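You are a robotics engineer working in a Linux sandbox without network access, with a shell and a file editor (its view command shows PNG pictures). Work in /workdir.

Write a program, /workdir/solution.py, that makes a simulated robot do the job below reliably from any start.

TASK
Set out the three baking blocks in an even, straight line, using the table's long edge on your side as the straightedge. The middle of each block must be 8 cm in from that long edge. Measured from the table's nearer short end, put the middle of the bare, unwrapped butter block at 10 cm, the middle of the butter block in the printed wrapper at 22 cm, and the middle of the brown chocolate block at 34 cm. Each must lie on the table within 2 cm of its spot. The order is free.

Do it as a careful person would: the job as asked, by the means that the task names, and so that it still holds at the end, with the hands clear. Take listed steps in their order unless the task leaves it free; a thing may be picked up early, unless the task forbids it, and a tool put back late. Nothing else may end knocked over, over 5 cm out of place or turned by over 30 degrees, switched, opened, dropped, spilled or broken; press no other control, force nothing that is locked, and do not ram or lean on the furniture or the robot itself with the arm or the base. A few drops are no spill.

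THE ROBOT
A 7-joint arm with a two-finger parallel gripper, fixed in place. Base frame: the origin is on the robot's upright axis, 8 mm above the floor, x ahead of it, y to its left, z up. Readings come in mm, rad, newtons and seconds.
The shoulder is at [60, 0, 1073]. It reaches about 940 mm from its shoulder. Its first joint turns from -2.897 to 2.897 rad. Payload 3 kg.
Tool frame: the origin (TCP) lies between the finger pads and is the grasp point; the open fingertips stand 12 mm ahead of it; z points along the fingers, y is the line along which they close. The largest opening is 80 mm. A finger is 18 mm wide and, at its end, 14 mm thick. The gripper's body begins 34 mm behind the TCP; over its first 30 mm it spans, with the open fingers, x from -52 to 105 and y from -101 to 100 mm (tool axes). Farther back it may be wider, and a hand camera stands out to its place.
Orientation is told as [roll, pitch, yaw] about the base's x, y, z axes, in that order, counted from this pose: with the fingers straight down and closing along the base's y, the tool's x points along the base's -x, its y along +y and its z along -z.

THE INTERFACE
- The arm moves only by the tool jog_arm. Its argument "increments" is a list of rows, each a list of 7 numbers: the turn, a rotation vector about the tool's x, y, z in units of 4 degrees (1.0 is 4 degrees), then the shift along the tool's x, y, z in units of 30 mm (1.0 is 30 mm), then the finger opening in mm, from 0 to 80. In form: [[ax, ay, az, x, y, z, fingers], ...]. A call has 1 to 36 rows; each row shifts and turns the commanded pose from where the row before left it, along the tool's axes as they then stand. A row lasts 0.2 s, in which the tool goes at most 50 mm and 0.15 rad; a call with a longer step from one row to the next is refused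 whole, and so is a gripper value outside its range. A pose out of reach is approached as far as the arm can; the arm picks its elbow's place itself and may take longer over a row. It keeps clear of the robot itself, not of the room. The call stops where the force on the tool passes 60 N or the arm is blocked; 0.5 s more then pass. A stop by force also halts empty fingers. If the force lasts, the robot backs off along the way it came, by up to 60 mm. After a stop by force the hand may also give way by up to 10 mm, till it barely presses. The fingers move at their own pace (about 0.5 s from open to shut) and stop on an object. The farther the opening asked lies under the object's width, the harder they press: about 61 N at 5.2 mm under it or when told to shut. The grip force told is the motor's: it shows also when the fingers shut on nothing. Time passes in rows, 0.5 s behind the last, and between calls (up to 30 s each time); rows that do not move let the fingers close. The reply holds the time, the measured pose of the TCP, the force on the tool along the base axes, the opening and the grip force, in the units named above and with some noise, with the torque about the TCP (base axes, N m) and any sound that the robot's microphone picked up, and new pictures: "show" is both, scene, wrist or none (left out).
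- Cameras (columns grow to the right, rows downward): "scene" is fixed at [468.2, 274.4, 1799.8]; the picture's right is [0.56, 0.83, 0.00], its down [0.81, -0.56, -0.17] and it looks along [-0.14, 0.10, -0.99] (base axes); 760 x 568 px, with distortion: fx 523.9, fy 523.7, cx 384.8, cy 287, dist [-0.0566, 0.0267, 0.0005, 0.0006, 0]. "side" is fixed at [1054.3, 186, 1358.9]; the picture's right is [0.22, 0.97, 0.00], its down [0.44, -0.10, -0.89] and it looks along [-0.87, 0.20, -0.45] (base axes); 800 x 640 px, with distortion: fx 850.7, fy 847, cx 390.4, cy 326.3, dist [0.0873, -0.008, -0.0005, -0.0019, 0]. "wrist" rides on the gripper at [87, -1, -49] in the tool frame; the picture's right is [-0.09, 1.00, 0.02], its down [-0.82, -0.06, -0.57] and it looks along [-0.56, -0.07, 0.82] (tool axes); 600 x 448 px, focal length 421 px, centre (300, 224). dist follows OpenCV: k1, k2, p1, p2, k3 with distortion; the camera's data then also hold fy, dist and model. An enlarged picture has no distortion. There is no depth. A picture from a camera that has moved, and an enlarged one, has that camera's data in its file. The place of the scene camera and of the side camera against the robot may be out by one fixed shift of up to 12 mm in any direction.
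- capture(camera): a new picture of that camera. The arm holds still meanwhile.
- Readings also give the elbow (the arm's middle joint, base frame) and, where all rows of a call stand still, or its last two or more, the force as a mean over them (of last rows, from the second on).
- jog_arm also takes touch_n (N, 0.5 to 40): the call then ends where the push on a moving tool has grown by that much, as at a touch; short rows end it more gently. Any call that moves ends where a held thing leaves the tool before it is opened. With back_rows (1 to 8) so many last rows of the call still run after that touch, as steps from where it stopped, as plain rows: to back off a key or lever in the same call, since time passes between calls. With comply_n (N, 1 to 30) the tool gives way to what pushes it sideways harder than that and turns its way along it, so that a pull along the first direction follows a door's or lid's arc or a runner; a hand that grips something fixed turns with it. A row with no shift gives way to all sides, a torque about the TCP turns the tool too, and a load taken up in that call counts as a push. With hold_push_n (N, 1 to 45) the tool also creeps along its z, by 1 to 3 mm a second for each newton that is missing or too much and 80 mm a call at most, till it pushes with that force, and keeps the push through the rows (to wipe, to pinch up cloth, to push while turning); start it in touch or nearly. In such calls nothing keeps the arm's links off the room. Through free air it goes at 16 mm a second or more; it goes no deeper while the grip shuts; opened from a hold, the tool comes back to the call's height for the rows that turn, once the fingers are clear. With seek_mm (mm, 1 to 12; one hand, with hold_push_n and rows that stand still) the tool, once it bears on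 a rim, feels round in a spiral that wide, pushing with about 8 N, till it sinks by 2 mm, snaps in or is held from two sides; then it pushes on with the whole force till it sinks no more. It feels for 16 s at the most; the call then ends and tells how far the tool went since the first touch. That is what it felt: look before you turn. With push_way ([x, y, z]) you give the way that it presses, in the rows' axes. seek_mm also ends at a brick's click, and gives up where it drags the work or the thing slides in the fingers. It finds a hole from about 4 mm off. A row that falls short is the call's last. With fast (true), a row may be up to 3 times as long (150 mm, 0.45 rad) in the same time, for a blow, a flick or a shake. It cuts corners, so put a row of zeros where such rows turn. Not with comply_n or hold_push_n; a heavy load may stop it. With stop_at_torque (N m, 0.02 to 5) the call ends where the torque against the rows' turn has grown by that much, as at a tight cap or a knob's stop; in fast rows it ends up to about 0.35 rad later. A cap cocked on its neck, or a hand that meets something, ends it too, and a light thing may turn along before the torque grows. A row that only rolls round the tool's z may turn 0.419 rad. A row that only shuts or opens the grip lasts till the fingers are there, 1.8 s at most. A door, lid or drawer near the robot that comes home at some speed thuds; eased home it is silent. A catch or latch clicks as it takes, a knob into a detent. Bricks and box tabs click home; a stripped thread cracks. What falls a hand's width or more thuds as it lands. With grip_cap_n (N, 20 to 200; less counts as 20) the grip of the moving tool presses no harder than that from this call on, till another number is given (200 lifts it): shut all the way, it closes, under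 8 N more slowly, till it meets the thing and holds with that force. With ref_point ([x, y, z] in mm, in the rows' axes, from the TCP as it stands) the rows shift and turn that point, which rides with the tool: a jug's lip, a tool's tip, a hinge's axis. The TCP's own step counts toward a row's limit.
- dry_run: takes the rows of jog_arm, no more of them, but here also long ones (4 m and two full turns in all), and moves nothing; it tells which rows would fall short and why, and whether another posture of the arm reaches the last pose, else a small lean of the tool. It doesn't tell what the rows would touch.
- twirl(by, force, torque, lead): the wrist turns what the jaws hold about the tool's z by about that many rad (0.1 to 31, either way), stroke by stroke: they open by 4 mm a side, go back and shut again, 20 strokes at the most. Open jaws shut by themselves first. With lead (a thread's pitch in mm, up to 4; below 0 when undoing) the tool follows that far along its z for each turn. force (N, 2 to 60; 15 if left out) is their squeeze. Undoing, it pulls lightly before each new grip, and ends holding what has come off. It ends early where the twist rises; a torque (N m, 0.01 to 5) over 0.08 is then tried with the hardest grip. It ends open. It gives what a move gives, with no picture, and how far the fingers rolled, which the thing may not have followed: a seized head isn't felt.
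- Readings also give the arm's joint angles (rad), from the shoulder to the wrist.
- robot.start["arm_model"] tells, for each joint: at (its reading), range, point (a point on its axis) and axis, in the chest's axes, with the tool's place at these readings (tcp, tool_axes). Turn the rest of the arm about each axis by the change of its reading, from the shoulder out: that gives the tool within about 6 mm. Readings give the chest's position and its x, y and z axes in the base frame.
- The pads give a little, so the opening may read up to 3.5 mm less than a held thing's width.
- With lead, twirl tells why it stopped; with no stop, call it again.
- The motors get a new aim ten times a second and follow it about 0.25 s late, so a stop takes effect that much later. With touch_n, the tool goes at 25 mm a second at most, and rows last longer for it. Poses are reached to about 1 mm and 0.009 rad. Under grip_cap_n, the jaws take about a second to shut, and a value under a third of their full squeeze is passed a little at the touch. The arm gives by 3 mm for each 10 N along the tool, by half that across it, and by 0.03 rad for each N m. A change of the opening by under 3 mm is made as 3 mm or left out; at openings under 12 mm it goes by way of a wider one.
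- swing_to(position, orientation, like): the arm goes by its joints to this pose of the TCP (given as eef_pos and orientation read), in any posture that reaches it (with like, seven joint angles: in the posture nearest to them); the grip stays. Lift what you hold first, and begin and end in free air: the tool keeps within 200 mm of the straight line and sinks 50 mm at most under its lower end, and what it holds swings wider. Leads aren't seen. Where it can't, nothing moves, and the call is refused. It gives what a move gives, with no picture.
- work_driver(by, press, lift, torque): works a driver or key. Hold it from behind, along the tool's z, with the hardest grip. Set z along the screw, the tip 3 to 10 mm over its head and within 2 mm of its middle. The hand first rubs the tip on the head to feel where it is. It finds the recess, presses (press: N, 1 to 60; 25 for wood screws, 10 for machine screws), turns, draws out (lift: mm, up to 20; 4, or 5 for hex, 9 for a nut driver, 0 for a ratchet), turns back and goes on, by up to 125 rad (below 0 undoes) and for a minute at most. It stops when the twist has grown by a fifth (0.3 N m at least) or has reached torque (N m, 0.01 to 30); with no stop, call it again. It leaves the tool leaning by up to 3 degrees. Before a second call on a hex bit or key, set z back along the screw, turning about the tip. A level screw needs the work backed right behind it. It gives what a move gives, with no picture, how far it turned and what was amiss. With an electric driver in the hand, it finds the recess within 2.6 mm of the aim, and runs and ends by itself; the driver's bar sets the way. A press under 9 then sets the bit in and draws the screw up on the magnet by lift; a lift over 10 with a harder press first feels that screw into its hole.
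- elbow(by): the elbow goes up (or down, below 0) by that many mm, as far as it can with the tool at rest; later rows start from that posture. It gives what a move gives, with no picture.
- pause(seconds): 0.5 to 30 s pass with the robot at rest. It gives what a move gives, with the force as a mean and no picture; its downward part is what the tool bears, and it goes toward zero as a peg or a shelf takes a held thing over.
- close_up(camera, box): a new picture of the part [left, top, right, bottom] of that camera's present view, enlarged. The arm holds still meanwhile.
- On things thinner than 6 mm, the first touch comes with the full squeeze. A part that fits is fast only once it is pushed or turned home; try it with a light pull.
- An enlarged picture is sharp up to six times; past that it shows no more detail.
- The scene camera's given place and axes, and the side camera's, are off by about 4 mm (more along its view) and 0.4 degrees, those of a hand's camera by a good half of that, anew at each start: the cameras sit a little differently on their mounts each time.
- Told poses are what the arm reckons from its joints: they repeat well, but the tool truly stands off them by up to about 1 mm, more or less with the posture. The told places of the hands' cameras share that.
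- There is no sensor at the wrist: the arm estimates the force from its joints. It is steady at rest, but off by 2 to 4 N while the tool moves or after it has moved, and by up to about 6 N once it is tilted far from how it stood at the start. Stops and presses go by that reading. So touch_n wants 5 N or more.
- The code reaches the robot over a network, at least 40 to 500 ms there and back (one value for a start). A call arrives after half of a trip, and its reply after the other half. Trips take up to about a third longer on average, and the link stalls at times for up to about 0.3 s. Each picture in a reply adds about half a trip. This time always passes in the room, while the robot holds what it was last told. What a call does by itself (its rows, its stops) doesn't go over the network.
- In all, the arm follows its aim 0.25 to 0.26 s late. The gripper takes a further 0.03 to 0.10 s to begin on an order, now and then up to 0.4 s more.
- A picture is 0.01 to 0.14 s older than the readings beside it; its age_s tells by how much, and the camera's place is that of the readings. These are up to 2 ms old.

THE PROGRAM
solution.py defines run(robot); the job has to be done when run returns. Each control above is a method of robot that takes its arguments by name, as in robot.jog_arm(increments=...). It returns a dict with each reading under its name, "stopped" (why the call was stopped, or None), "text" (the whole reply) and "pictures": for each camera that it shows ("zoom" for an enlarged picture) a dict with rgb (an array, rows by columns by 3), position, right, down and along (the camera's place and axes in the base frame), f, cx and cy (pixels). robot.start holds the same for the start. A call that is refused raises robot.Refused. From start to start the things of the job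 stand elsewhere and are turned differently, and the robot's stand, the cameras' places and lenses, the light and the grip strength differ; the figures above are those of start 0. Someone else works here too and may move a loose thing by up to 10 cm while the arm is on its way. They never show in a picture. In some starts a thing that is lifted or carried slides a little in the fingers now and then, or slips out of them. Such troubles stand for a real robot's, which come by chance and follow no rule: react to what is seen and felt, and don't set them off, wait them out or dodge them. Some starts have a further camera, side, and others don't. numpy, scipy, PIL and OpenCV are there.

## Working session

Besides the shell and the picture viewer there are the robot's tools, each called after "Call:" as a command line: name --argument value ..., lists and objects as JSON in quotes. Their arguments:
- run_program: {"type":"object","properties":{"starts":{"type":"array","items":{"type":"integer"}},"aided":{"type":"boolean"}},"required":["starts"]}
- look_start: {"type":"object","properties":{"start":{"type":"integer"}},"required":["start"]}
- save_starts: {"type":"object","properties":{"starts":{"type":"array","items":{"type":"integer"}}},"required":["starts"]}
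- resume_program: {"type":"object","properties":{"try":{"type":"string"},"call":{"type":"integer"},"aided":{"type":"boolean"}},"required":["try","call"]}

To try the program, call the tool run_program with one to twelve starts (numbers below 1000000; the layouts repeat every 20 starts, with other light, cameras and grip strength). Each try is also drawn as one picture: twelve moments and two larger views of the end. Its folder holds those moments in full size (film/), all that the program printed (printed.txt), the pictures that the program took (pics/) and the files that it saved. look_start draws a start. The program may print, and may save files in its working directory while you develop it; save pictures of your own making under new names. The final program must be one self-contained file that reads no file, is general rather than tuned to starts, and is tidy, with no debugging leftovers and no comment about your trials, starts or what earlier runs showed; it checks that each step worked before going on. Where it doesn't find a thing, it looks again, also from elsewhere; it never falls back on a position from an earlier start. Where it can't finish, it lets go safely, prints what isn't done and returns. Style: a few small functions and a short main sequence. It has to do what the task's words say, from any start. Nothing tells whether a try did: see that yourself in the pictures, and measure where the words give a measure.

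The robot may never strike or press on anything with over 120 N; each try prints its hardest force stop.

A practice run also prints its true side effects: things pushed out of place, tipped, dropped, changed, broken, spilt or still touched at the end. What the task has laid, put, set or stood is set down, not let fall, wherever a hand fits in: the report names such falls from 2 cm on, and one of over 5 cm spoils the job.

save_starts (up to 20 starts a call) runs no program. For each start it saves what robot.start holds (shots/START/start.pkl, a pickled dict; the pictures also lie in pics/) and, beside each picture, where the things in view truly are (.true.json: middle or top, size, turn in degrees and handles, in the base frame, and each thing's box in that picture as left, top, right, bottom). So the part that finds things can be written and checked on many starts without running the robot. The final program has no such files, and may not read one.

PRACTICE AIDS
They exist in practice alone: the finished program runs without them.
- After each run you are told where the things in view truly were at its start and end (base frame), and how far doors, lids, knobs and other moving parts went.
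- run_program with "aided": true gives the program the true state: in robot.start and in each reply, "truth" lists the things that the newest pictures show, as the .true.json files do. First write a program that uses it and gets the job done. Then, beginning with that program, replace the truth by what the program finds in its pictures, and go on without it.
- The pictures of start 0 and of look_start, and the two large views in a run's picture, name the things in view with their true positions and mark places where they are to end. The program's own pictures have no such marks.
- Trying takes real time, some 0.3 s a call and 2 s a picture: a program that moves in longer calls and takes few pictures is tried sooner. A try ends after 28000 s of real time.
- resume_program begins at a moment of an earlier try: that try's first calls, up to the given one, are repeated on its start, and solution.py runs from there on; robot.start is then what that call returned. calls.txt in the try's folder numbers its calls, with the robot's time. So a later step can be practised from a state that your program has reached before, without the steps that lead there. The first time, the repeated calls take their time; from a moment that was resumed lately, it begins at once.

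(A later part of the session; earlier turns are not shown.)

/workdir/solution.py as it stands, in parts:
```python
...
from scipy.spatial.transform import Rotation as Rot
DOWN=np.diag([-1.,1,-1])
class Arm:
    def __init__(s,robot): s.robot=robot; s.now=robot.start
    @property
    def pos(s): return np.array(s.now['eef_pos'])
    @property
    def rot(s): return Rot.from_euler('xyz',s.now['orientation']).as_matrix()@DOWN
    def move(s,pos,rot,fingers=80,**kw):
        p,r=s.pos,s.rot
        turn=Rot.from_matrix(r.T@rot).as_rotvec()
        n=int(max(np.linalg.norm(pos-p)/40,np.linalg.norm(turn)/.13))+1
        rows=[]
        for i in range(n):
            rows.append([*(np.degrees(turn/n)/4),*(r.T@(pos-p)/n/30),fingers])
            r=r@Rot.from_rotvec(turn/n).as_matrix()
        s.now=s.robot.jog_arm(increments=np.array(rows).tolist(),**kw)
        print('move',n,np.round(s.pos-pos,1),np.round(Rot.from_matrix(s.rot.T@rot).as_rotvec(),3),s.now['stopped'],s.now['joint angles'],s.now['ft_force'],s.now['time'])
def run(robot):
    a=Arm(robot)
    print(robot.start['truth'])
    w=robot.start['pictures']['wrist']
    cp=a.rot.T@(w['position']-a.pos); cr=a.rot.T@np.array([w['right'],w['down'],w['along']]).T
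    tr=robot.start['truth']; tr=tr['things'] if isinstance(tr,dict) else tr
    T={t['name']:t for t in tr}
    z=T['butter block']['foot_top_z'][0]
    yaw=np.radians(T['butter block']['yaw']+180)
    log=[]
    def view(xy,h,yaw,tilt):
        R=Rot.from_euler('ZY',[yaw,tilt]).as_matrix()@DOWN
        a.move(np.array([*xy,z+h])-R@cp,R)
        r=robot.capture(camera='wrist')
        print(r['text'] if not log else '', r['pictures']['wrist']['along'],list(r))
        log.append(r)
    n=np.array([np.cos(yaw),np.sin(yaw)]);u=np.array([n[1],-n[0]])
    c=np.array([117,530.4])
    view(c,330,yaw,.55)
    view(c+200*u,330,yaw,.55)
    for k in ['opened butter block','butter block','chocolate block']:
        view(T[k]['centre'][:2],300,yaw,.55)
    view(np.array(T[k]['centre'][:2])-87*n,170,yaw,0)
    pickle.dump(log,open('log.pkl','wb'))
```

Call:
run_program --starts '[6]' --aided true

```text
start 6: the program ran to its end; ended at 11 s after 12 calls; force stops 0; side effects: none; picture: runs/005_start6/film.png
truly, at the start (base frame, mm): opened butter block middle [538.0, 443.0, 912.0], turned -24.0 degrees; front work table top [1050.0, 228.0, 883.0], turned -131.0 degrees; butter block middle [627.0, 346.0, 914.0], turned -131.0 degrees; chocolate block middle [418.0, 714.0, 893.0], turned -131.0 degrees
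truly, at the end (base frame, mm): opened butter block middle [538.0, 443.0, 912.0], turned -24.0 degrees; front work table top [1050.0, 228.0, 883.0], turned -131.0 degrees; butter block middle [627.0, 346.0, 914.0], turned -131.0 degrees; chocolate block middle [418.0, 714.0, 893.0], turned -131.0 degrees; balloon whisk middle [750.0, 596.0, 923.0], turned -53.0 degrees
[{'name': 'opened butter block', 'centre': [538.0, 443.0, 912.0], 'size': [80.0, 62.0, 58.0], 'yaw': -24.0, 'tilt': 0, 'foot_top_z': [883.0, 941.0]}, {'name': 'front work table', 'top': [1050.0, 228.0, 883.0], 'size': [685.0, 1740.0], 'yaw': -131.0}, {'name': 'butter block', 'centre': [627.0, 346.0, 914.0], 'size': [118.0, 62.0, 62.0], 'yaw': -131.0, 'tilt': 0, 'foot_top_z': [883.0, 945.0]}, {'name': 'chocolate block', 'centre': [418.0, 714.0, 893.0], 'size': [70.0, 50.0, 20.0], 'yaw': -131.0, 'tilt': 0, 'foot_top_z': [883.0, 903.0]}]
move 8 [-0.3 -0.4  1.1] [ 0.001 -0.     0.002] None [1.171, 0.408, 0.188, 1.361, 0.192, 1.861, 0.517] [0.2, 1.4, 0.5] 2.2
taken [ 0.0122 -0.0472 -0.9988] ['stopped', 'text', 'taken', 'truth', 'pictures']
move 5 [ 0.4 -0.5 -0.7] [ 0.006 -0.001 -0.001] None [0.951, 0.185, 0.079, 1.665, 0.087, 1.834, 0.178] [1.5, 0.6, -0.1] 4.0
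 [ 0.0111 -0.0456 -0.9989] ['stopped', 'text', 'taken', 'truth', 'pictures']
move 7 [-74.7 -11.9   8.7] [-0.002  0.002 -0.004] None [0.836, 0.986, -0.03, 0.421, 0.0, 2.283, -0.038] [1.3, 0.5, -0.3] 6.4
 [ 0.0193 -0.0488 -0.9986] ['stopped', 'text', 'taken', 'truth', 'pictures']
move 5 [-160.2   82.2    7.9] [-0.002  0.002 -0.004] None [0.831, 1.005, -0.031, 0.389, -0.002, 2.295, -0.045] [1.0, 1.1, -1.8] 7.3
 [ 0.0196 -0.0485 -0.9986] ['stopped', 'text', 'taken', 'truth', 'pictures']
move 8 [  48.4 -284.6    7.8] [-0.002  0.002 -0.004] None [0.833, 0.972, -0.03, 0.45, -0.003, 2.267, -0.044] [0.9, 1.3, -0.9] 8.3
 [ 0.0199 -0.0479 -0.9986] ['stopped', 'text', 'taken', 'truth', 'pictures']
move 7 [  5.8 -28.4  10.1] [-0.    -0.052  0.002] None [1.075, 1.112, 0.009, 0.456, 0.002, 1.625, 0.223] [-1.1, -0.1, 0.1] 10.6
 [ 0.3291  0.3148 -0.8903] ['stopped', 'text', 'taken', 'truth', 'pictures']
```

```bash
cd /workdir; ls runs/005_start6 runs/005_start6/pics; cat runs/005_start6/calls.txt | cut -c1-200; python3 - <<'E'
import pickle,numpy as np,cv2
L=pickle.load(open('runs/005_start6/log.pkl','rb'))
def proj(p,X):
    X=np.asarray(X,float)-p['position'];z=X@p['along']
    return np.stack([p['cx']+p['f']*(X@p['right'])/z,p['cy']+p['f']*(X@p['down'])/z],-1)
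u=np.array([182,-156,0.]);u/=np.linalg.norm(u);n=np.array([-u[1],u[0],0])
c=np.array([245,526,883.])-100*u-80*n
print(c)
ims=[]
for r in L:
    p=r['pictures']['wrist'];im=p['rgb'].copy()
    for t in np.arange(0,400,20):
        for X in (c+t*u,c+t*n):
            q=proj(p,X); cv2.circle(im,tuple(np.round(q).astype(int)),1,(255,0,0),-1)
    ims.append(im)
cv2.imwrite('dev/a.png',np.vstack([np.hstack(ims[:2]),np.hstack([ims[2],ims[5]])])[...,::-1])
E
```

```text
runs/005_start6:
calls.txt
film
film.png
log.pkl
pics
printed.txt
solution.py

runs/005_start6/pics:
000_scene.json
000_scene.png
000_side.json
000_side.png
000_wrist.json
000_wrist.png
002_wrist.json
002_wrist.png
004_wrist.json
004_wrist.png
007_wrist.json
007_wrist.png
009_wrist.json
009_wrist.png
011_wrist.json
011_wrist.png
013_wrist.json
013_wrist.png
1 2.2 s jog_arm
2 2.3 s capture
3 4.0 s jog_arm
4 4.1 s capture
5 6.4 s jog_arm
6 6.5 s capture
7 7.3 s jog_arm
8 7.4 s capture
9 8.3 s jog_arm
10 8.4 s capture
11 10.6 s jog_arm
12 10.7 s capture
[117.01102989 530.33860916 883.        ]
```

View /workdir/dev/a.png

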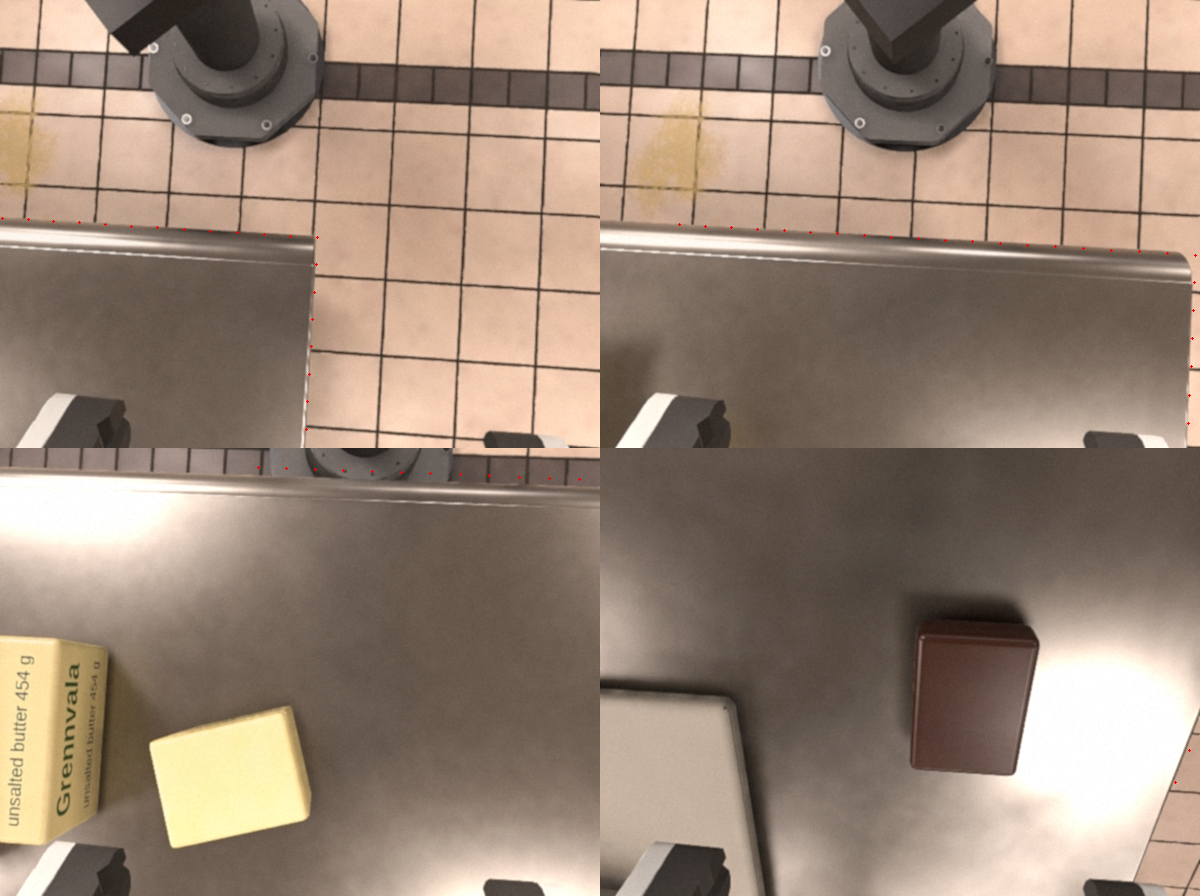

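Call:
save_starts --starts '[2000,2001,2002,2003,2004,2005,2006,2007,2008,2009,2010,2011,2012,2013,2014,2015,2016,2017,2018,2019]'

```text
shots/2000: start.pkl, pics/000_scene.true.json, pics/000_wrist.true.json, pics/000_side.true.json
shots/2001: start.pkl, pics/000_scene.true.json, pics/000_wrist.true.json, pics/000_side.true.json
shots/2002: start.pkl, pics/000_scene.true.json, pics/000_wrist.true.json, pics/000_side.true.json
shots/2003: start.pkl, pics/000_scene.true.json, pics/000_wrist.true.json, pics/000_side.true.json
shots/2004: start.pkl, pics/000_scene.true.json, pics/000_wrist.true.json, pics/000_side.true.json
shots/2005: start.pkl, pics/000_scene.true.json, pics/000_wrist.true.json, pics/000_side.true.json
shots/2006: start.pkl, pics/000_scene.true.json, pics/000_wrist.true.json, pics/000_side.true.json
shots/2007: start.pkl, pics/000_scene.true.json, pics/000_wrist.true.json, pics/000_side.true.json
shots/2008: start.pkl, pics/000_scene.true.json, pics/000_wrist.true.json, pics/000_side.true.json
shots/2009: start.pkl, pics/000_scene.true.json, pics/000_wrist.true.json, pics/000_side.true.json
shots/2010: start.pkl, pics/000_scene.true.json, pics/000_wrist.true.json, pics/000_side.true.json
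shots/2011: start.pkl, pics/000_scene.true.json, pics/000_wrist.true.json, pics/000_side.true.json
shots/2012: start.pkl, pics/000_scene.true.json, pics/000_wrist.true.json, pics/000_side.true.json
shots/2013: start.pkl, pics/000_scene.true.json, pics/000_wrist.true.json, pics/000_side.true.json
shots/2014: start.pkl, pics/000_scene.true.json, pics/000_wrist.true.json, pics/000_side.true.json
shots/2015: start.pkl, pics/000_scene.true.json, pics/000_wrist.true.json, pics/000_side.true.json
shots/2016: start.pkl, pics/000_scene.true.json, pics/000_wrist.true.json, pics/000_side.true.json
shots/2017: start.pkl, pics/000_scene.true.json, pics/000_wrist.true.json, pics/000_side.true.json
shots/2018: start.pkl, pics/000_scene.true.json, pics/000_wrist.true.json, pics/000_side.true.json
shots/2019: start.pkl, pics/000_scene.true.json, pics/000_wrist.true.json, pics/000_side.true.json
```

Call:
save_starts --starts '[2020,2021,2022,2023,2024,2025,2026,2027,2028,2029,2030,2031,2032,2033,2034,2035,2036,2037,2038,2039]'

```text
shots/2020: start.pkl, pics/000_scene.true.json, pics/000_wrist.true.json, pics/000_side.true.json
shots/2021: start.pkl, pics/000_scene.true.json, pics/000_wrist.true.json, pics/000_side.true.json
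shots/2022: start.pkl, pics/000_scene.true.json, pics/000_wrist.true.json, pics/000_side.true.json
shots/2023: start.pkl, pics/000_scene.true.json, pics/000_wrist.true.json, pics/000_side.true.json
shots/2024: start.pkl, pics/000_scene.true.json, pics/000_wrist.true.json, pics/000_side.true.json
shots/2025: start.pkl, pics/000_scene.true.json, pics/000_wrist.true.json, pics/000_side.true.json
shots/2026: start.pkl, pics/000_scene.true.json, pics/000_wrist.true.json, pics/000_side.true.json
shots/2027: start.pkl, pics/000_scene.true.json, pics/000_wrist.true.json, pics/000_side.true.json
shots/2028: start.pkl, pics/000_scene.true.json, pics/000_wrist.true.json, pics/000_side.true.json
shots/2029: start.pkl, pics/000_scene.true.json, pics/000_wrist.true.json, pics/000_side.true.json
shots/2030: start.pkl, pics/000_scene.true.json, pics/000_wrist.true.json, pics/000_side.true.json
shots/2031: start.pkl, pics/000_scene.true.json, pics/000_wrist.true.json, pics/000_side.true.json
shots/2032: start.pkl, pics/000_scene.true.json, pics/000_wrist.true.json, pics/000_side.true.json
shots/2033: start.pkl, pics/000_scene.true.json, pics/000_wrist.true.json, pics/000_side.true.json
shots/2034: start.pkl, pics/000_scene.true.json, pics/000_wrist.true.json, pics/000_side.true.json
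shots/2035: start.pkl, pics/000_scene.true.json, pics/000_wrist.true.json, pics/000_side.true.json
shots/2036: start.pkl, pics/000_scene.true.json, pics/000_wrist.true.json, pics/000_side.true.json
shots/2037: start.pkl, pics/000_scene.true.json, pics/000_wrist.true.json, pics/000_side.true.json
shots/2038: start.pkl, pics/000_scene.true.json, pics/000_wrist.true.json, pics/000_side.true.json
shots/2039: start.pkl, pics/000_scene.true.json, pics/000_wrist.true.json, pics/000_side.true.json
```

Call:
save_starts --starts '[2040,2041,2042,2043,2044,2045,2046,2047,2048,2049,2050,2051,2052,2053,2054,2055,2056,2057,2058,2059]'

```text
shots/2040: start.pkl, pics/000_scene.true.json, pics/000_wrist.true.json, pics/000_side.true.json
shots/2041: start.pkl, pics/000_scene.true.json, pics/000_wrist.true.json, pics/000_side.true.json
shots/2042: start.pkl, pics/000_scene.true.json, pics/000_wrist.true.json, pics/000_side.true.json
shots/2043: start.pkl, pics/000_scene.true.json, pics/000_wrist.true.json, pics/000_side.true.json
shots/2044: start.pkl, pics/000_scene.true.json, pics/000_wrist.true.json, pics/000_side.true.json
shots/2045: start.pkl, pics/000_scene.true.json, pics/000_wrist.true.json, pics/000_side.true.json
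shots/2046: start.pkl, pics/000_scene.true.json, pics/000_wrist.true.json, pics/000_side.true.json
shots/2047: start.pkl, pics/000_scene.true.json, pics/000_wrist.true.json, pics/000_side.true.json
shots/2048: start.pkl, pics/000_scene.true.json, pics/000_wrist.true.json, pics/000_side.true.json
shots/2049: start.pkl, pics/000_scene.true.json, pics/000_wrist.true.json, pics/000_side.true.json
shots/2050: start.pkl, pics/000_scene.true.json, pics/000_wrist.true.json, pics/000_side.true.json
shots/2051: start.pkl, pics/000_scene.true.json, pics/000_wrist.true.json, pics/000_side.true.json
shots/2052: start.pkl, pics/000_scene.true.json, pics/000_wrist.true.json, pics/000_side.true.json
shots/2053: start.pkl, pics/000_scene.true.json, pics/000_wrist.true.json, pics/000_side.true.json
shots/2054: start.pkl, pics/000_scene.true.json, pics/000_wrist.true.json, pics/000_side.true.json
shots/2055: start.pkl, pics/000_scene.true.json, pics/000_wrist.true.json, pics/000_side.true.json
shots/2056: start.pkl, pics/000_scene.true.json, pics/000_wrist.true.json, pics/000_side.true.json
shots/2057: start.pkl, pics/000_scene.true.json, pics/000_wrist.true.json, pics/000_side.true.json
shots/2058: start.pkl, pics/000_scene.true.json, pics/000_wrist.true.json, pics/000_side.true.json
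shots/2059: start.pkl, pics/000_scene.true.json, pics/000_wrist.true.json, pics/000_side.true.json
```

```bash
cd /workdir; cat > dev/common.py <<'E'
import json,pickle,glob,os,numpy as np
np.set_printoptions(precision=1,suppress=True,linewidth=200)
STARTS=sorted(int(os.path.basename(d)) for d in glob.glob('/workdir/shots/*'))
def start(i): return pickle.load(open(f'/workdir/shots/{i}/start.pkl','rb'))
def things(i):
    T={}
    for f in glob.glob(f'/workdir/shots/{i}/pics/*.true.json'):
        for t in json.load(open(f))['things']: T[t['name']]=t
    return T
LAY={}
for i in STARTS[::-1]: LAY.setdefault(i%20,{}).update(things(i))
E
cat > dev/t1.py <<'E'
import sys; sys.path.insert(0,'dev')
from common import *
import cv2
from scipy import ndimage as ndi
def project(pic, points):
    d=np.asarray(points,float)-pic['position']
    depth=np.maximum(d@pic['along'],1.0)
    x,y=d@pic['right']/depth,d@pic['down']/depth
    k1,k2,p1,p2,k3=pic.get('dist',np.zeros(5))
    r2=np.minimum(x*x+y*y,1.5)
    g=1+r2*(k1+r2*(k2+r2*k3))
    x,y=x*g+2*p1*x*y+p2*(r2+2*x*x),y*g+p1*(r2+2*y*y)+2*p2*x*y
    return pic['cx']+pic['f']*x,pic['cy']+pic.get('fy',pic['f'])*y
def sample(pic,points):
    c,r=project(pic,points)
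    h,w=pic['rgb'].shape[:2]
    im=cv2.remap(pic['rgb'].astype(np.float32),c.astype(np.float32),r.astype(np.float32),cv2.INTER_LINEAR,borderMode=cv2.BORDER_REPLICATE)
    return im,(c>1)&(c<w-2)&(r>1)&(r<h-2)
def rough(pic,z=900):
    x,y=np.meshgrid(np.arange(-300,1200,2.),np.arange(-1100,1100,2.))
    P=np.dstack([x,y,np.full_like(x,z)])
    im,ok=sample(pic,P)
    g=np.log(im.mean(2)+20)
    m=ndi.gaussian_gradient_magnitude(g,1.0)
    smooth=ndi.binary_erosion((m<0.022),iterations=2)&ok
    lab,k=ndi.label(smooth)
    rad=np.hypot(x,y)
    wide=(ndi.distance_transform_edt(smooth)>22)&(rad>400)&(rad<800)
    reg=lab==np.bincount(lab[wide],weights=(1/im.mean(2)**2)[wide]).argmax()
    rim=ndi.binary_dilation(reg)&~reg&ok
    pts,inside=P[rim][:,:2],P[reg][::20,:2]
    def side(a):
        n=np.array([np.cos(a),np.sin(a)])
        d=pts@n
        lim=np.percentile(inside@n,6)
        c=np.arange(lim-80,lim,2.)
        v=(abs(d[d<lim+5][:,None]-c)<4).sum(0)
        return v.max(),c[v.argmax()]
    A=np.radians(np.arange(-180,180,.5))
    S=np.array([side(a) for a in A])
    best=None
    for s in (1,-1):
        E=np.roll(S,s*180,0)
        sc=np.sqrt(S[:,0]*E[:,0])*(S[:,1]>250)*(E[:,1]<S[:,1])
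        i=sc.argmax()
        if best is None or sc[i]>best[0]: best=(sc[i],s,A[i],S[i],E[i])
    _,s,a,L,E=best
    n=np.array([np.cos(a),np.sin(a)]);u=s*np.array([n[1],-n[0]])
    return (L[1]-15)*n+(E[1]-7)*u,a,s,L[0],E[0],im,reg
if __name__=='__main__':
  for l in range(20):
    t=LAY[l].get('front work table');print('layout',l,t and (t['top'],t['yaw']), LAY[l].get('steel measuring cup',{}).get('centre'))
    out=''
    for i in STARTS:
        if i%20!=l: continue
        c,a,s,v1,v2,im,reg=rough(start(i)['pictures']['scene'])
        if t:
            b=np.radians(t['yaw']+180);n=np.array([np.cos(b),np.sin(b)]);u=np.array([n[1],-n[0]])
            e=c-(np.array(t['top'][:2])-905*u-377.5*n); out+=f' | {e@u:.0f} {e@n:.0f} {np.degrees(a-b):.1f} s{s} {v1:.0f} {v2:.0f}'
        else: out+=f' | {c} {np.degrees(a):.1f} s{s} {v1:.0f} {v2:.0f}'
    print(out)
E
time python3 dev/t1.py
```

```text
layout 0 ([1041.0, 190.0, 882.0], -137.0) [778.0, 279.0, 912.0]
 | 10 15 0.0 s1 221 212 | -0 15 0.5 s1 350 87 | 1006 23 0.5 s-1 288 32 | 9 10 0.5 s1 213 147 | 778 -117 -94.0 s1 109 26
layout 1 ([1011.0, 261.0, 895.0], -132.0) [803.0, 329.0, 926.0]
 | -4 23 -0.5 s1 322 194 | 7 24 -1.0 s1 263 216 | 1 16 0.0 s1 448 126 | -0 15 0.0 s1 308 210 | 505 -168 -49.5 s1 68 29
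layout 2 ([1073.0, 120.0, 890.0], -137.0) None
 | 6 5 0.0 s1 408 173 | 5 3 1.0 s1 301 167 | 10 8 0.5 s1 423 175 | 2 1 0.5 s1 173 258 | 7 -3 1.0 s1 347 148
layout 3 ([1052.0, 287.0, 890.0], -129.0) [782.0, 412.0, 920.0]
 | 4 -1 1.0 s1 304 77 | 15 15 0.5 s1 358 138 | -2 14 -0.5 s1 375 61 | -5 10 0.5 s1 210 182 | 10 20 0.5 s1 351 138
layout 4 ([1010.0, 356.0, 886.0], -128.0) [701.0, 471.0, 916.0]
 | 6 5 0.5 s1 237 226 | 10 5 1.0 s1 301 126 | 5 8 0.5 s1 290 101 | 5 18 0.5 s1 289 197 | 6 4 0.5 s1 259 171
layout 5 ([1000.0, 240.0, 886.0], -132.0) [720.0, 379.0, 916.0]
 | 8 3 0.0 s1 247 208 | 598 -596 -76.0 s-1 70 85 | 12 -3 0.0 s1 169 157 | 0 15 0.0 s1 175 173 | -3 17 0.5 s1 378 240
layout 6 ([1050.0, 228.0, 883.0], -131.0) None
 | 20 20 0.0 s1 306 160 | -1 -205 94.5 s-1 61 19 | 8 -1 0.0 s1 152 259 | 4 -4 0.5 s1 262 190 | 16 3 0.0 s1 138 251
layout 7 ([1063.0, 85.0, 887.0], -141.0) None
 | 6 16 0.0 s1 298 231 | 126 -111 81.0 s-1 43 17 | 8 27 -1.0 s1 297 132 | 1 12 0.0 s1 209 230 | 4 16 -0.5 s1 350 57
layout 8 ([1049.0, 329.0, 881.0], -128.0) [756.0, 434.0, 911.0]
 | 498 -160 -87.0 s1 161 41 | 19 8 0.5 s1 312 174 | 2 16 0.5 s1 363 111 | 13 14 0.0 s1 364 161 | 17 4 0.5 s1 381 113
layout 9 ([1061.0, 210.0, 890.0], -134.0) NoneTraceback (most recent call last):
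  File "/workdir/dev/t1.py", line 56, in <module>
    c,a,s,v1,v2,im,reg=rough(start(i)['pictures']['scene'])
                       ~~~~~^^^^^^^^^^^^^^^^^^^^^^^^^^^^^^^
  File "/workdir/dev/t1.py", line 29, in rough
    reg=lab==np.bincount(lab[wide],weights=(1/im.mean(2)**2)[wide]).argmax()
             ~~~~~~~~~~~~~~~~~~~~~~~~~~~~~~~~~~~~~~~~~~~~~~~~~~~~~~~~~~~~~^^
ValueError: attempt to get argmax of an empty sequence

real	0m11.102s
user	0m10.383s
sys	0m0.798s
```

```bash
cd /workdir; cat > dev/t1b.py <<'E'
import sys; sys.path.insert(0,'dev')
from t1 import *
ims=[]
for i in [2000,2040,2041,1025]:
    p=start(i)['pictures']['scene']
    c,a,s,v1,v2,im,reg=rough(p)
    m=ndi.gaussian_gradient_magnitude(np.log(im.mean(2)+20),1.0)
    print(i,np.percentile(m[700:800,350:400],[10,50,90]))
    im[reg]=[255,0,0]
    ims.append(im[450:1050,100:600].astype(np.uint8))
cv2.imwrite('dev/a.png',cv2.resize(np.hstack(ims)[...,::-1],None,fx=.7,fy=.7))
E
python3 dev/t1b.py
```

```text
2000 [0.  0.  0.1]
2040 [0.  0.  0.1]
2041 [0. 0. 0.]
1025 [0. 0. 0.]
```

View /workdir/dev/a.png

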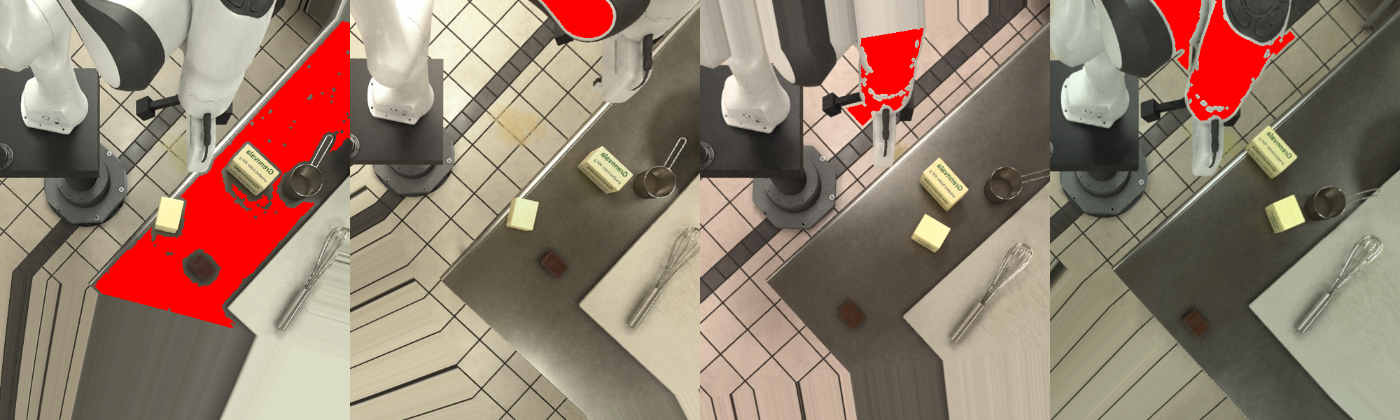

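```bash
cd /workdir; cat > dev/t2.py <<'E'
import sys; sys.path.insert(0,'dev')
from t1 import *
def rough2(pic,z=900,thr=0.035):
    x,y=np.meshgrid(np.arange(-1100,1100,3.),np.arange(-1100,1100,3.))
    P=np.dstack([x,y,np.full_like(x,z)])
    p=dict(pic,rgb=cv2.GaussianBlur(pic['rgb'],(0,0),.8))
    im,ok=sample(p,P)
    g=np.log(im.mean(2)+30)
    m=ndi.gaussian_gradient_magnitude(g,0.8)
    smooth=ndi.binary_erosion((m<thr)&ok)
    lab,k=ndi.label(smooth)
    rad=np.hypot(x,y)
    wide=ndi.binary_erosion(smooth,iterations=14)&(rad>400)&(rad<800)
    reg=lab==np.bincount(lab[wide],weights=np.exp(-2*g)[wide],minlength=1).argmax()
    rim=ndi.binary_dilation(reg,iterations=2)&(m>=thr)&ok
    pts,inside=P[rim][:,:2],P[reg][::20,:2]
    def side(a):
        n=np.array([np.cos(a),np.sin(a)])
        d=pts@n
        lim=np.percentile(inside@n,6)
        c=np.arange(lim-80,lim,2.)
        v=(abs(d[d<lim+5][:,None]-c)<4).sum(0)*(c>250)
        return v.max(),c[v.argmax()],a
    return max(side(a) for a in np.radians(np.arange(-180,180,.5)))
if __name__=='__main__':
  for thr in (0.025,0.035,0.05):
    E=[]
    for i in STARTS:
        t=LAY[i%20].get('front work table')
        v,c,a=rough2(start(i)['pictures']['scene'],thr=thr)
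        b=np.radians(t['yaw']+180);n=np.array([np.cos(b),np.sin(b)])
        E.append((i,c-(np.array(t['top'][:2])@n-377.5),np.degrees(a-b),v))
    E=np.array(E);print(thr,np.percentile(E[:,1:],[0,5,50,95,100],axis=0).T,E[(abs(E[:,1]-20)>25)|(abs(E[:,2])>2)])
E
time python3 dev/t2.py
```

```text
0.025 [[  5.4   8.3  23.   33.9  39.8]
 [ -2.   -0.5   0.5   1.5   2.5]
 [ 89.  108.  185.5 235.2 269. ]] [[1033.    12.4    2.5  168. ]
 [2011.    31.8    2.   110. ]
 [2015.    12.2   -2.   117. ]
 [2016.    12.4    2.   114. ]
 [2039.     9.8    2.    89. ]]
0.035 [[  4.6   8.2  20.8  33.8  39.6]
 [ -1.5  -0.5   0.5   1.5   2.5]
 [ 90.  106.8 187.5 239.1 266. ]] [[1033.    12.1    2.5  171. ]
 [2016.    13.     2.   109. ]]
0.05 [[  3.1   7.6  19.9  32.4  37.2]
 [ -4.5  -0.5   0.5   1.5   2.5]
 [ 60.  108.9 187.  241.1 267. ]] [[1026.     9.9    2.   100. ]
 [1033.    10.2    2.5  165. ]
 [2015.     6.6   -2.   105. ]
 [2016.    10.7    2.   109. ]
 [2052.     9.2   -4.5   60. ]]
real	0m38.243s
user	0m35.690s
sys	0m3.667s
```

```bash
cd /workdir; python3 - <<'E'
t1=open('dev/t1.py').read(); t2=open('dev/t2.py').read()
src='''import numpy as np, pickle, cv2
from scipy import ndimage as ndi
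from scipy.spatial.transform import Rotation as Rot
'''+t1[t1.index('def project'):t1.index('def rough')]+t2[t2.index('def rough2'):t2.index('if __name__')]+'''
DOWN=np.diag([-1.,1,-1])
def axes(e): return Rot.from_euler('xyz',e).as_matrix()@DOWN
def bearing(p): return np.arctan2(p[1],p[0]-60)
def wind(yaw,p):
    lo=bearing(p)-np.radians(135); return lo+(yaw-lo)%(2*np.pi)
def stretch(p,e):
    z=axes(e)[:,2];d=p-207*z-[60,0,1073];a=d@z
    return np.hypot(a,np.linalg.norm(d-a*z)-88)
class Arm:
    def __init__(s,robot): s.robot=robot; s.now=robot.start
    @property
    def pos(s): return np.array(s.now['eef_pos'])
    def move(s,pos,e,fingers=80,**kw):
        p=s.pos;e0=np.array(s.now['orientation']);e0[2]=wind(e0[2],p);e=np.array([e[0],e[1],wind(e[2],pos)])
        n=int(max(np.linalg.norm(pos-p)/45,np.linalg.norm(e-e0)/.14))+1
        rows=[]
        for i in range(n):
            r,r2=axes(e0+(e-e0)*i/n),axes(e0+(e-e0)*(i+1)/n)
            rows.append([*(Rot.from_matrix(r.T@r2).as_rotvec(degrees=True)/4),*(r.T@(pos-p)/n/30),fingers])
        for k in range(0,n,36):
            s.now=s.robot.jog_arm(increments=np.array(rows[k:k+36]).tolist(),**kw)
        s.log.append((n,np.round(s.pos-pos,1),np.round(Rot.from_matrix(axes(s.now['orientation']).T@axes(e)).as_rotvec(),3),s.now['stopped'],s.now['joint angles'],s.now['ft_force'],s.now['time'],round(stretch(pos,e))))
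def run(robot):
    a=Arm(robot);a.log=[]
    w=robot.start['pictures']['wrist']
    R=axes(robot.start['orientation'])
    cp=R.T@(w['position']-a.pos); al=R.T@w['along']; lean=np.arctan2(-al[0],al[2])
    T={t['name']:t for t in robot.start['truth']}
    z=T['butter block']['foot_top_z'][0]
    D=dict(start=robot.start,edge=[],survey=[],hover=[])
    def snap(key,**kw):
        r=robot.capture(camera='wrist'); T.update({t['name']:t for t in r['truth']})
        D[key].append(dict(r['pictures']['wrist'],truth=dict(T),tcp=a.pos,euler=a.now['orientation'],time=a.now['time'],**kw))
    def view(xy,h,key):
        e=[0,lean,bearing(xy)+np.radians(175)]
        a.move(np.array([*xy,h])-axes(e)@cp,e);snap(key)
    _,c,b=rough2(robot.start['pictures']['scene']);D['rough']=(c,b)
    n=np.array([np.cos(b),np.sin(b)]);u=np.array([n[1],-n[0]])
    view(c*n-250*u,1250,'edge')
    view(c*n-60*u,1250,'edge')
    o=(c-20)*n-255*u
    for k in range(6): view(o+(100+100*k)*u+(110+120*(k%2))*n,z+450,'survey')
    for k in ['butter block','opened butter block','chocolate block']:
        for h in (100,35):
            t=T[k];p=np.array([*t['centre'][:2],t['foot_top_z'][1]])
            y0=np.radians(t['yaw'])
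            opts=[(abs(l)*10+abs(wind(y,p)-bearing(p)-2.5)*.01,l,y) for y in (y0,y0+np.pi) for l in np.radians(np.arange(0,41,5)) if -1.7<wind(y,p)-bearing(p)<3.4 and stretch(p,[0,l,y])<705]
            _,l,y=min(opts);e=[0,l,y]
            a.move(p-h*axes(e)[:,2]+[0,0,30*l],e);snap('hover',name=k,h=h)
        a.move(a.pos+[0,0,90],e)
    D['moves']=a.log
    for m in a.log:
        if np.abs(m[1]).max()>3 or m[3]: print(m)
    pickle.dump(D,open('log.pkl','wb'))
'''
open('solution.py','w').write(src); open('dev/collect.py','w').write(src)
E
```

```text
(no output)
```

Call:
run_program --starts '[0,1,2,3,4,5,6,7,8,9]' --aided true

```text
start 0: the program ran to its end; ended at 53 s after 31 calls; force stops 0; side effects: none; picture: runs/009_start0/film.png
truly, at the start (base frame, mm): opened butter block middle [384.0, 411.0, 911.0], turned 103.0 degrees; butter block middle [616.0, 286.0, 913.0], turned -137.0 degrees; chocolate block middle [481.0, 554.0, 892.0], turned -137.0 degrees
truly, at the end (base frame, mm): opened butter block middle [384.0, 411.0, 911.0], turned 103.0 degrees; butter block middle [616.0, 286.0, 913.0], turned -137.0 degrees; chocolate block middle [481.0, 554.0, 892.0], turned -137.0 degrees; balloon whisk middle [786.0, 591.0, 922.0], turned -59.0 degrees; steel measuring cup middle [778.0, 280.0, 912.0], turned -62.0 degrees

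start 1: the program ran to its end; ended at 43 s after 31 calls; force stops 0; side effects: none; picture: runs/009_start1/film.png
truly, at the start (base frame, mm): opened butter block middle [558.0, 470.0, 924.0], turned -150.0 degrees; butter block middle [593.0, 338.0, 926.0], turned -132.0 degrees; chocolate block middle [339.0, 695.0, 905.0], turned -132.0 degrees
truly, at the end (base frame, mm): opened butter block middle [558.0, 470.0, 924.0], turned -150.0 degrees; butter block middle [535.0, 355.0, 926.0], turned -133.0 degrees; chocolate block middle [339.0, 695.0, 905.0], turned -132.0 degrees; balloon whisk middle [722.0, 639.0, 935.0], turned -54.0 degrees

start 2: the program ran to its end; ended at 46 s after 31 calls; force stops 0; side effects: none; picture: runs/009_start2/film.png
truly, at the start (base frame, mm): opened butter block middle [684.0, 333.0, 919.0], turned -156.0 degrees; butter block middle [681.0, 169.0, 921.0], turned -137.0 degrees; chocolate block middle [578.0, 660.0, 900.0], turned -137.0 degrees
truly, at the end (base frame, mm): opened butter block middle [684.0, 333.0, 919.0], turned -156.0 degrees; butter block middle [681.0, 169.0, 921.0], turned -137.0 degrees; chocolate block middle [578.0, 660.0, 900.0], turned -137.0 degrees; balloon whisk middle [814.0, 518.0, 931.0], turned -59.0 degrees; white chopping board middle [942.0, 518.0, 897.0], turned -47.0 degrees

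start 3: the program ran to its end; ended at 47 s after 31 calls; force stops 0; side effects: none; picture: runs/009_start3/film.png
truly, at the start (base frame, mm): opened butter block middle [514.0, 368.0, 918.0], turned 103.0 degrees; butter block middle [609.0, 327.0, 920.0], turned -129.0 degrees; chocolate block middle [529.0, 600.0, 899.0], turned -129.0 degrees
truly, at the end (base frame, mm): opened butter block middle [514.0, 368.0, 918.0], turned 103.0 degrees; butter block middle [574.0, 261.0, 920.0], turned -129.0 degrees; chocolate block middle [529.0, 600.0, 899.0], turned -129.0 degrees; balloon whisk middle [741.0, 647.0, 930.0], turned -51.0 degrees; steel measuring cup middle [782.0, 412.0, 920.0], turned -23.0 degrees; white chopping board middle [868.0, 664.0, 896.0], turned -39.0 degrees

start 4: the program ran to its end; ended at 44 s after 31 calls; force stops 0; side effects: none; picture: runs/009_start4/film.png
truly, at the start (base frame, mm): opened butter block middle [489.0, 368.0, 915.0], turned 109.0 degrees; butter block middle [623.0, 285.0, 917.0], turned -128.0 degrees; chocolate block middle [415.0, 680.0, 896.0], turned -128.0 degrees
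truly, at the end (base frame, mm): opened butter block middle [489.0, 368.0, 915.0], turned 109.0 degrees; butter block middle [623.0, 285.0, 917.0], turned -128.0 degrees; chocolate block middle [415.0, 680.0, 896.0], turned -128.0 degrees; balloon whisk middle [694.0, 711.0, 926.0], turned -50.0 degrees; steel measuring cup middle [701.0, 471.0, 916.0], turned 1.0 degrees; white chopping board middle [821.0, 730.0, 892.0], turned -38.0 degrees

start 5: the program ran to its end; ended at 52 s after 31 calls; force stops 0; side effects: none; picture: runs/009_start5/film.png
truly, at the start (base frame, mm): opened butter block middle [562.0, 416.0, 914.0], turned -113.0 degrees; butter block middle [522.0, 246.0, 916.0], turned -132.0 degrees; chocolate block middle [320.0, 724.0, 895.0], turned -132.0 degrees
truly, at the end (base frame, mm): opened butter block middle [562.0, 416.0, 914.0], turned -113.0 degrees; butter block middle [522.0, 246.0, 916.0], turned -132.0 degrees; chocolate block middle [320.0, 724.0, 895.0], turned -132.0 degrees

start 6: the program ran to its end; ended at 37 s after 31 calls; force stops 0; side effects: none; picture: runs/009_start6/film.png
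truly, at the start (base frame, mm): opened butter block middle [538.0, 443.0, 912.0], turned -24.0 degrees; front work table top [1050.0, 228.0, 883.0], turned -131.0 degrees; butter block middle [627.0, 346.0, 914.0], turned -131.0 degrees; chocolate block middle [418.0, 714.0, 893.0], turned -131.0 degrees
truly, at the end (base frame, mm): opened butter block middle [538.0, 443.0, 912.0], turned -24.0 degrees; front work table top [1050.0, 228.0, 883.0], turned -131.0 degrees; butter block middle [627.0, 346.0, 914.0], turned -131.0 degrees; chocolate block middle [418.0, 714.0, 893.0], turned -131.0 degrees; balloon whisk middle [750.0, 596.0, 923.0], turned -53.0 degrees

start 7: the program ran to its end; ended at 39 s after 31 calls; force stops 0; side effects: none; picture: runs/009_start7/film.png
truly, at the start (base frame, mm): opened butter block middle [493.0, 272.0, 916.0], turned 179.0 degrees; front work table top [1063.0, 85.0, 887.0], turned -141.0 degrees; butter block middle [682.0, 249.0, 918.0], turned -141.0 degrees; chocolate block middle [594.0, 420.0, 897.0], turned -141.0 degrees
truly, at the end (base frame, mm): opened butter block middle [493.0, 272.0, 916.0], turned 179.0 degrees; front work table top [1063.0, 85.0, 887.0], turned -141.0 degrees; butter block middle [682.0, 249.0, 918.0], turned -141.0 degrees; chocolate block middle [594.0, 420.0, 897.0], turned -141.0 degrees; balloon whisk middle [838.0, 503.0, 927.0], turned -63.0 degrees; steel measuring cup middle [846.0, 198.0, 918.0], turned -40.0 degrees; white chopping board middle [966.0, 492.0, 894.0], turned -51.0 degrees
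(2, array([ 0. , -1.2, 65.2]), array([-0.002, -0.005, -0.002]), None, [2.859, -1.244, -1.553, 1.524, -1.246, 1.597, -2.573], [-1.0, 1.3, -1.2], 37.9, 596)
(3, array([  1. ,  -1.5, -78.4]), array([-0.002, -0.003, -0.002]), None, [2.859, -1.211, -1.56, 1.51, -1.213, 1.597, -2.585], [-0.5, 1.4, -1.4], 38.9, 634)

start 8: the program ran to its end; ended at 42 s after 31 calls; force stops 0; side effects: none; picture: runs/009_start8/film.png
truly, at the start (base frame, mm): opened butter block middle [571.0, 315.0, 909.0], turned 14.0 degrees; front work table top [1049.0, 329.0, 881.0], turned -128.0 degrees; butter block middle [722.0, 259.0, 911.0], turned -128.0 degrees; chocolate block middle [353.0, 657.0, 890.0], turned -128.0 degrees
truly, at the end (base frame, mm): opened butter block middle [571.0, 315.0, 909.0], turned 14.0 degrees; front work table top [1049.0, 329.0, 881.0], turned -128.0 degrees; butter block middle [722.0, 259.0, 911.0], turned -128.0 degrees; chocolate block middle [353.0, 657.0, 890.0], turned -128.0 degrees; balloon whisk middle [733.0, 684.0, 921.0], turned -50.0 degrees; steel measuring cup middle [756.0, 434.0, 911.0], turned -53.0 degrees

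start 9: the program ran to its end; ended at 39 s after 31 calls; force stops 0; side effects: none; picture: runs/009_start9/film.png
truly, at the start (base frame, mm): opened butter block middle [607.0, 492.0, 919.0], turned -83.0 degrees; butter block middle [505.0, 293.0, 921.0], turned -134.0 degrees; chocolate block middle [451.0, 783.0, 900.0], turned -134.0 degrees
truly, at the end (base frame, mm): opened butter block middle [607.0, 492.0, 919.0], turned -83.0 degrees; butter block middle [505.0, 293.0, 921.0], turned -134.0 degrees; chocolate block middle [451.0, 783.0, 900.0], turned -134.0 degrees
```

```bash
cd /workdir; python3 - <<'E'
import pickle,numpy as np
for s in (7,0,5):
    D=pickle.load(open(f'runs/009_start{s}/log.pkl','rb'))
    print(s,D['start']['joint angles'])
    for m in D['moves']: print(m[0],np.round(m[4],2),m[6],m[7])
for s in (1,3):
    D=pickle.load(open(f'runs/009_start{s}/log.pkl','rb'))
    for p in D['survey'][-2:]+D['hover'][:3]: print(s,p['time'],p['tcp'],p['truth']['butter block']['centre'])
E
```

```text
7 [1.342, -0.578, -0.22, 2.323, -0.12, 1.388, 1.176]
31 [ 2.08 -0.57 -0.76  2.43 -0.75  0.7  -2.51] 7.0 390
4 [ 1.71 -0.84 -0.69  2.59 -0.88  0.87 -2.4 ] 9.4 334
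4 [ 2.05 -0.52 -0.84  2.13 -0.67  0.9  -2.59] 11.0 476
4 [ 2.31 -0.21 -1.37  1.85 -0.38  0.81 -2.81] 12.6 552
4 [ 1.72 -0.66 -0.8   2.22 -0.79  0.97 -2.5 ] 14.4 452
4 [ 2.13 -0.31 -1.43  1.83 -0.53  0.87 -2.72] 16.0 554
4 [ 1.53 -0.6  -0.94  2.12 -0.8   0.96 -2.51] 17.7 479
4 [ 2.35 -0.45 -1.8   1.58 -0.69  0.97 -2.67] 19.3 603
20 [ 2.7  -0.66 -2.06  1.56 -0.6   1.28  0.05] 24.3 610
2 [ 2.72 -0.71 -2.13  1.64 -0.65  1.16  0.07] 26.3 594
3 [ 2.7  -0.65 -2.04  1.52 -0.58  1.34  0.03] 27.7 618
18 [ 2.17 -0.86 -1.36  2.17 -0.87  1.33 -1.94] 31.9 460
2 [ 2.22 -0.88 -1.51  2.23 -0.96  1.21 -1.9 ] 33.1 438
3 [ 2.16 -0.86 -1.32  2.13 -0.84  1.38 -1.95] 34.7 469
6 [ 2.86 -1.24 -1.56  1.52 -1.25  1.6  -2.57] 36.9 608
2 [ 2.86 -1.24 -1.55  1.52 -1.25  1.6  -2.57] 37.9 596
3 [ 2.86 -1.21 -1.56  1.51 -1.21  1.6  -2.58] 38.9 634
0 [1.279, -0.623, 0.014, 2.534, 0.009, 1.232, 1.288]
32 [ 1.93 -0.44 -0.59  2.42 -0.58  0.54 -2.63] 7.4 399
4 [ 1.61 -0.71 -0.58  2.58 -0.76  0.68 -2.51] 9.8 342
4 [ 1.9  -0.38 -0.7   2.13 -0.5   0.75 -2.71] 12.9 480
4 [ 1.89  0.01 -0.98  1.84 -0.07  0.7  -3.  ] 15.7 558
4 [ 1.64 -0.52 -0.72  2.21 -0.65  0.82 -2.6 ] 18.8 455
4 [ 1.89  0.03 -1.26  1.83 -0.04  0.7  -3.02] 21.2 559
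4 [ 1.5  -0.48 -0.9   2.11 -0.69  0.81 -2.59] 23.4 482
4 [ 2.54 -0.39 -1.98  1.57 -0.6   0.86 -2.72] 27.1 607
20 [ 2.62 -0.56 -1.96  1.77 -0.55  1.2   0.08] 33.3 566
2 [ 2.67 -0.61 -2.04  1.85 -0.63  1.07  0.12] 35.1 549
2 [ 2.61 -0.52 -1.94  1.74 -0.51  1.24  0.05] 37.2 574
8 [ 2.47 -0.5  -1.45  2.16 -0.57  1.12 -0.48] 39.6 469
2 [ 2.62 -0.5  -1.66  2.24 -0.62  0.96 -0.46] 41.5 449
2 [ 2.42 -0.51 -1.38  2.14 -0.55  1.16 -0.49] 43.5 478
15 [ 1.16  0.54 -0.3   1.51  0.17  1.12 -3.08] 48.9 623
2 [ 1.18  0.61 -0.31  1.58  0.22  0.99 -3.09] 50.7 612
2 [ 1.2   0.52 -0.35  1.48  0.18  1.17 -3.06] 52.6 628
5 [1.37, -0.056, 0.044, 1.885, 0.003, 1.312, 1.412]
33 [ 1.75 -0.52 -0.3   2.58 -0.48  0.44 -2.69] 7.6 353
4 [ 1.43 -0.82 -0.33  2.76 -0.6   0.59 -2.61] 10.2 291
4 [ 1.66 -0.47 -0.38  2.31 -0.41  0.67 -2.75] 12.8 433
4 [ 1.59 -0.19 -0.55  2.06 -0.29  0.61 -2.85] 15.5 506
4 [ 1.4  -0.62 -0.45  2.4  -0.57  0.73 -2.64] 18.0 406
4 [ 1.46 -0.2  -0.71  2.04 -0.33  0.64 -2.82] 20.7 506
4 [ 1.23 -0.55 -0.61  2.3  -0.64  0.73 -2.6 ] 23.2 433
4 [ 1.38  0.04 -0.96  1.84 -0.05  0.64 -3.01] 25.7 556
20 [ 1.6  -0.09 -1.09  2.19 -0.1   1.   -0.27] 31.4 472
2 [ 1.64  0.1  -1.16  2.26  0.12  0.84 -0.44] 33.6 451
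3 [ 1.63 -0.16 -1.1   2.14 -0.16  1.07 -0.23] 36.0 482
4 [ 1.44  0.5  -0.91  1.66  0.43  1.19 -0.74] 37.8 591
2 [ 1.43  0.58 -0.87  1.74  0.5   1.06 -0.78] 39.8 575
3 [ 1.46  0.48 -0.94  1.63  0.41  1.24 -0.72] 42.1 599
21 [ 1.37  0.84 -0.26  0.99  0.19  1.34 -2.83] 47.2 695
2 [ 1.39  0.89 -0.28  1.08  0.23  1.2  -2.84] 49.3 685
3 [ 1.36  0.85 -0.26  0.92  0.19  1.4  -2.82] 51.6 701
1 19.1 [ 552.8  269.3 1245.2] [593.0, 338.0, 926.0]
1 21.3 [ 707.5  293.1 1245.9] [593.0, 338.0, 926.0]
1 26.4 [ 594.7  337.9 1055.1] [593.0, 338.0, 926.0]
1 27.9 [592.6 338.  991.4] [535.0, 355.0, 926.0]
1 34.6 [ 558.8  470.  1053.2] [535.0, 355.0, 926.0]
3 21.2 [ 523.3  310.9 1246. ] [609.0, 327.0, 920.0]
3 23.4 [ 675.9  347.  1244.1] [609.0, 327.0, 920.0]
3 28.7 [ 609.6  326.7 1052. ] [609.0, 327.0, 920.0]
3 30.5 [609.5 327.  986.3] [580.0, 272.0, 921.0]
3 34.6 [ 513.8  368.5 1046.8] [574.0, 261.0, 920.0]
```

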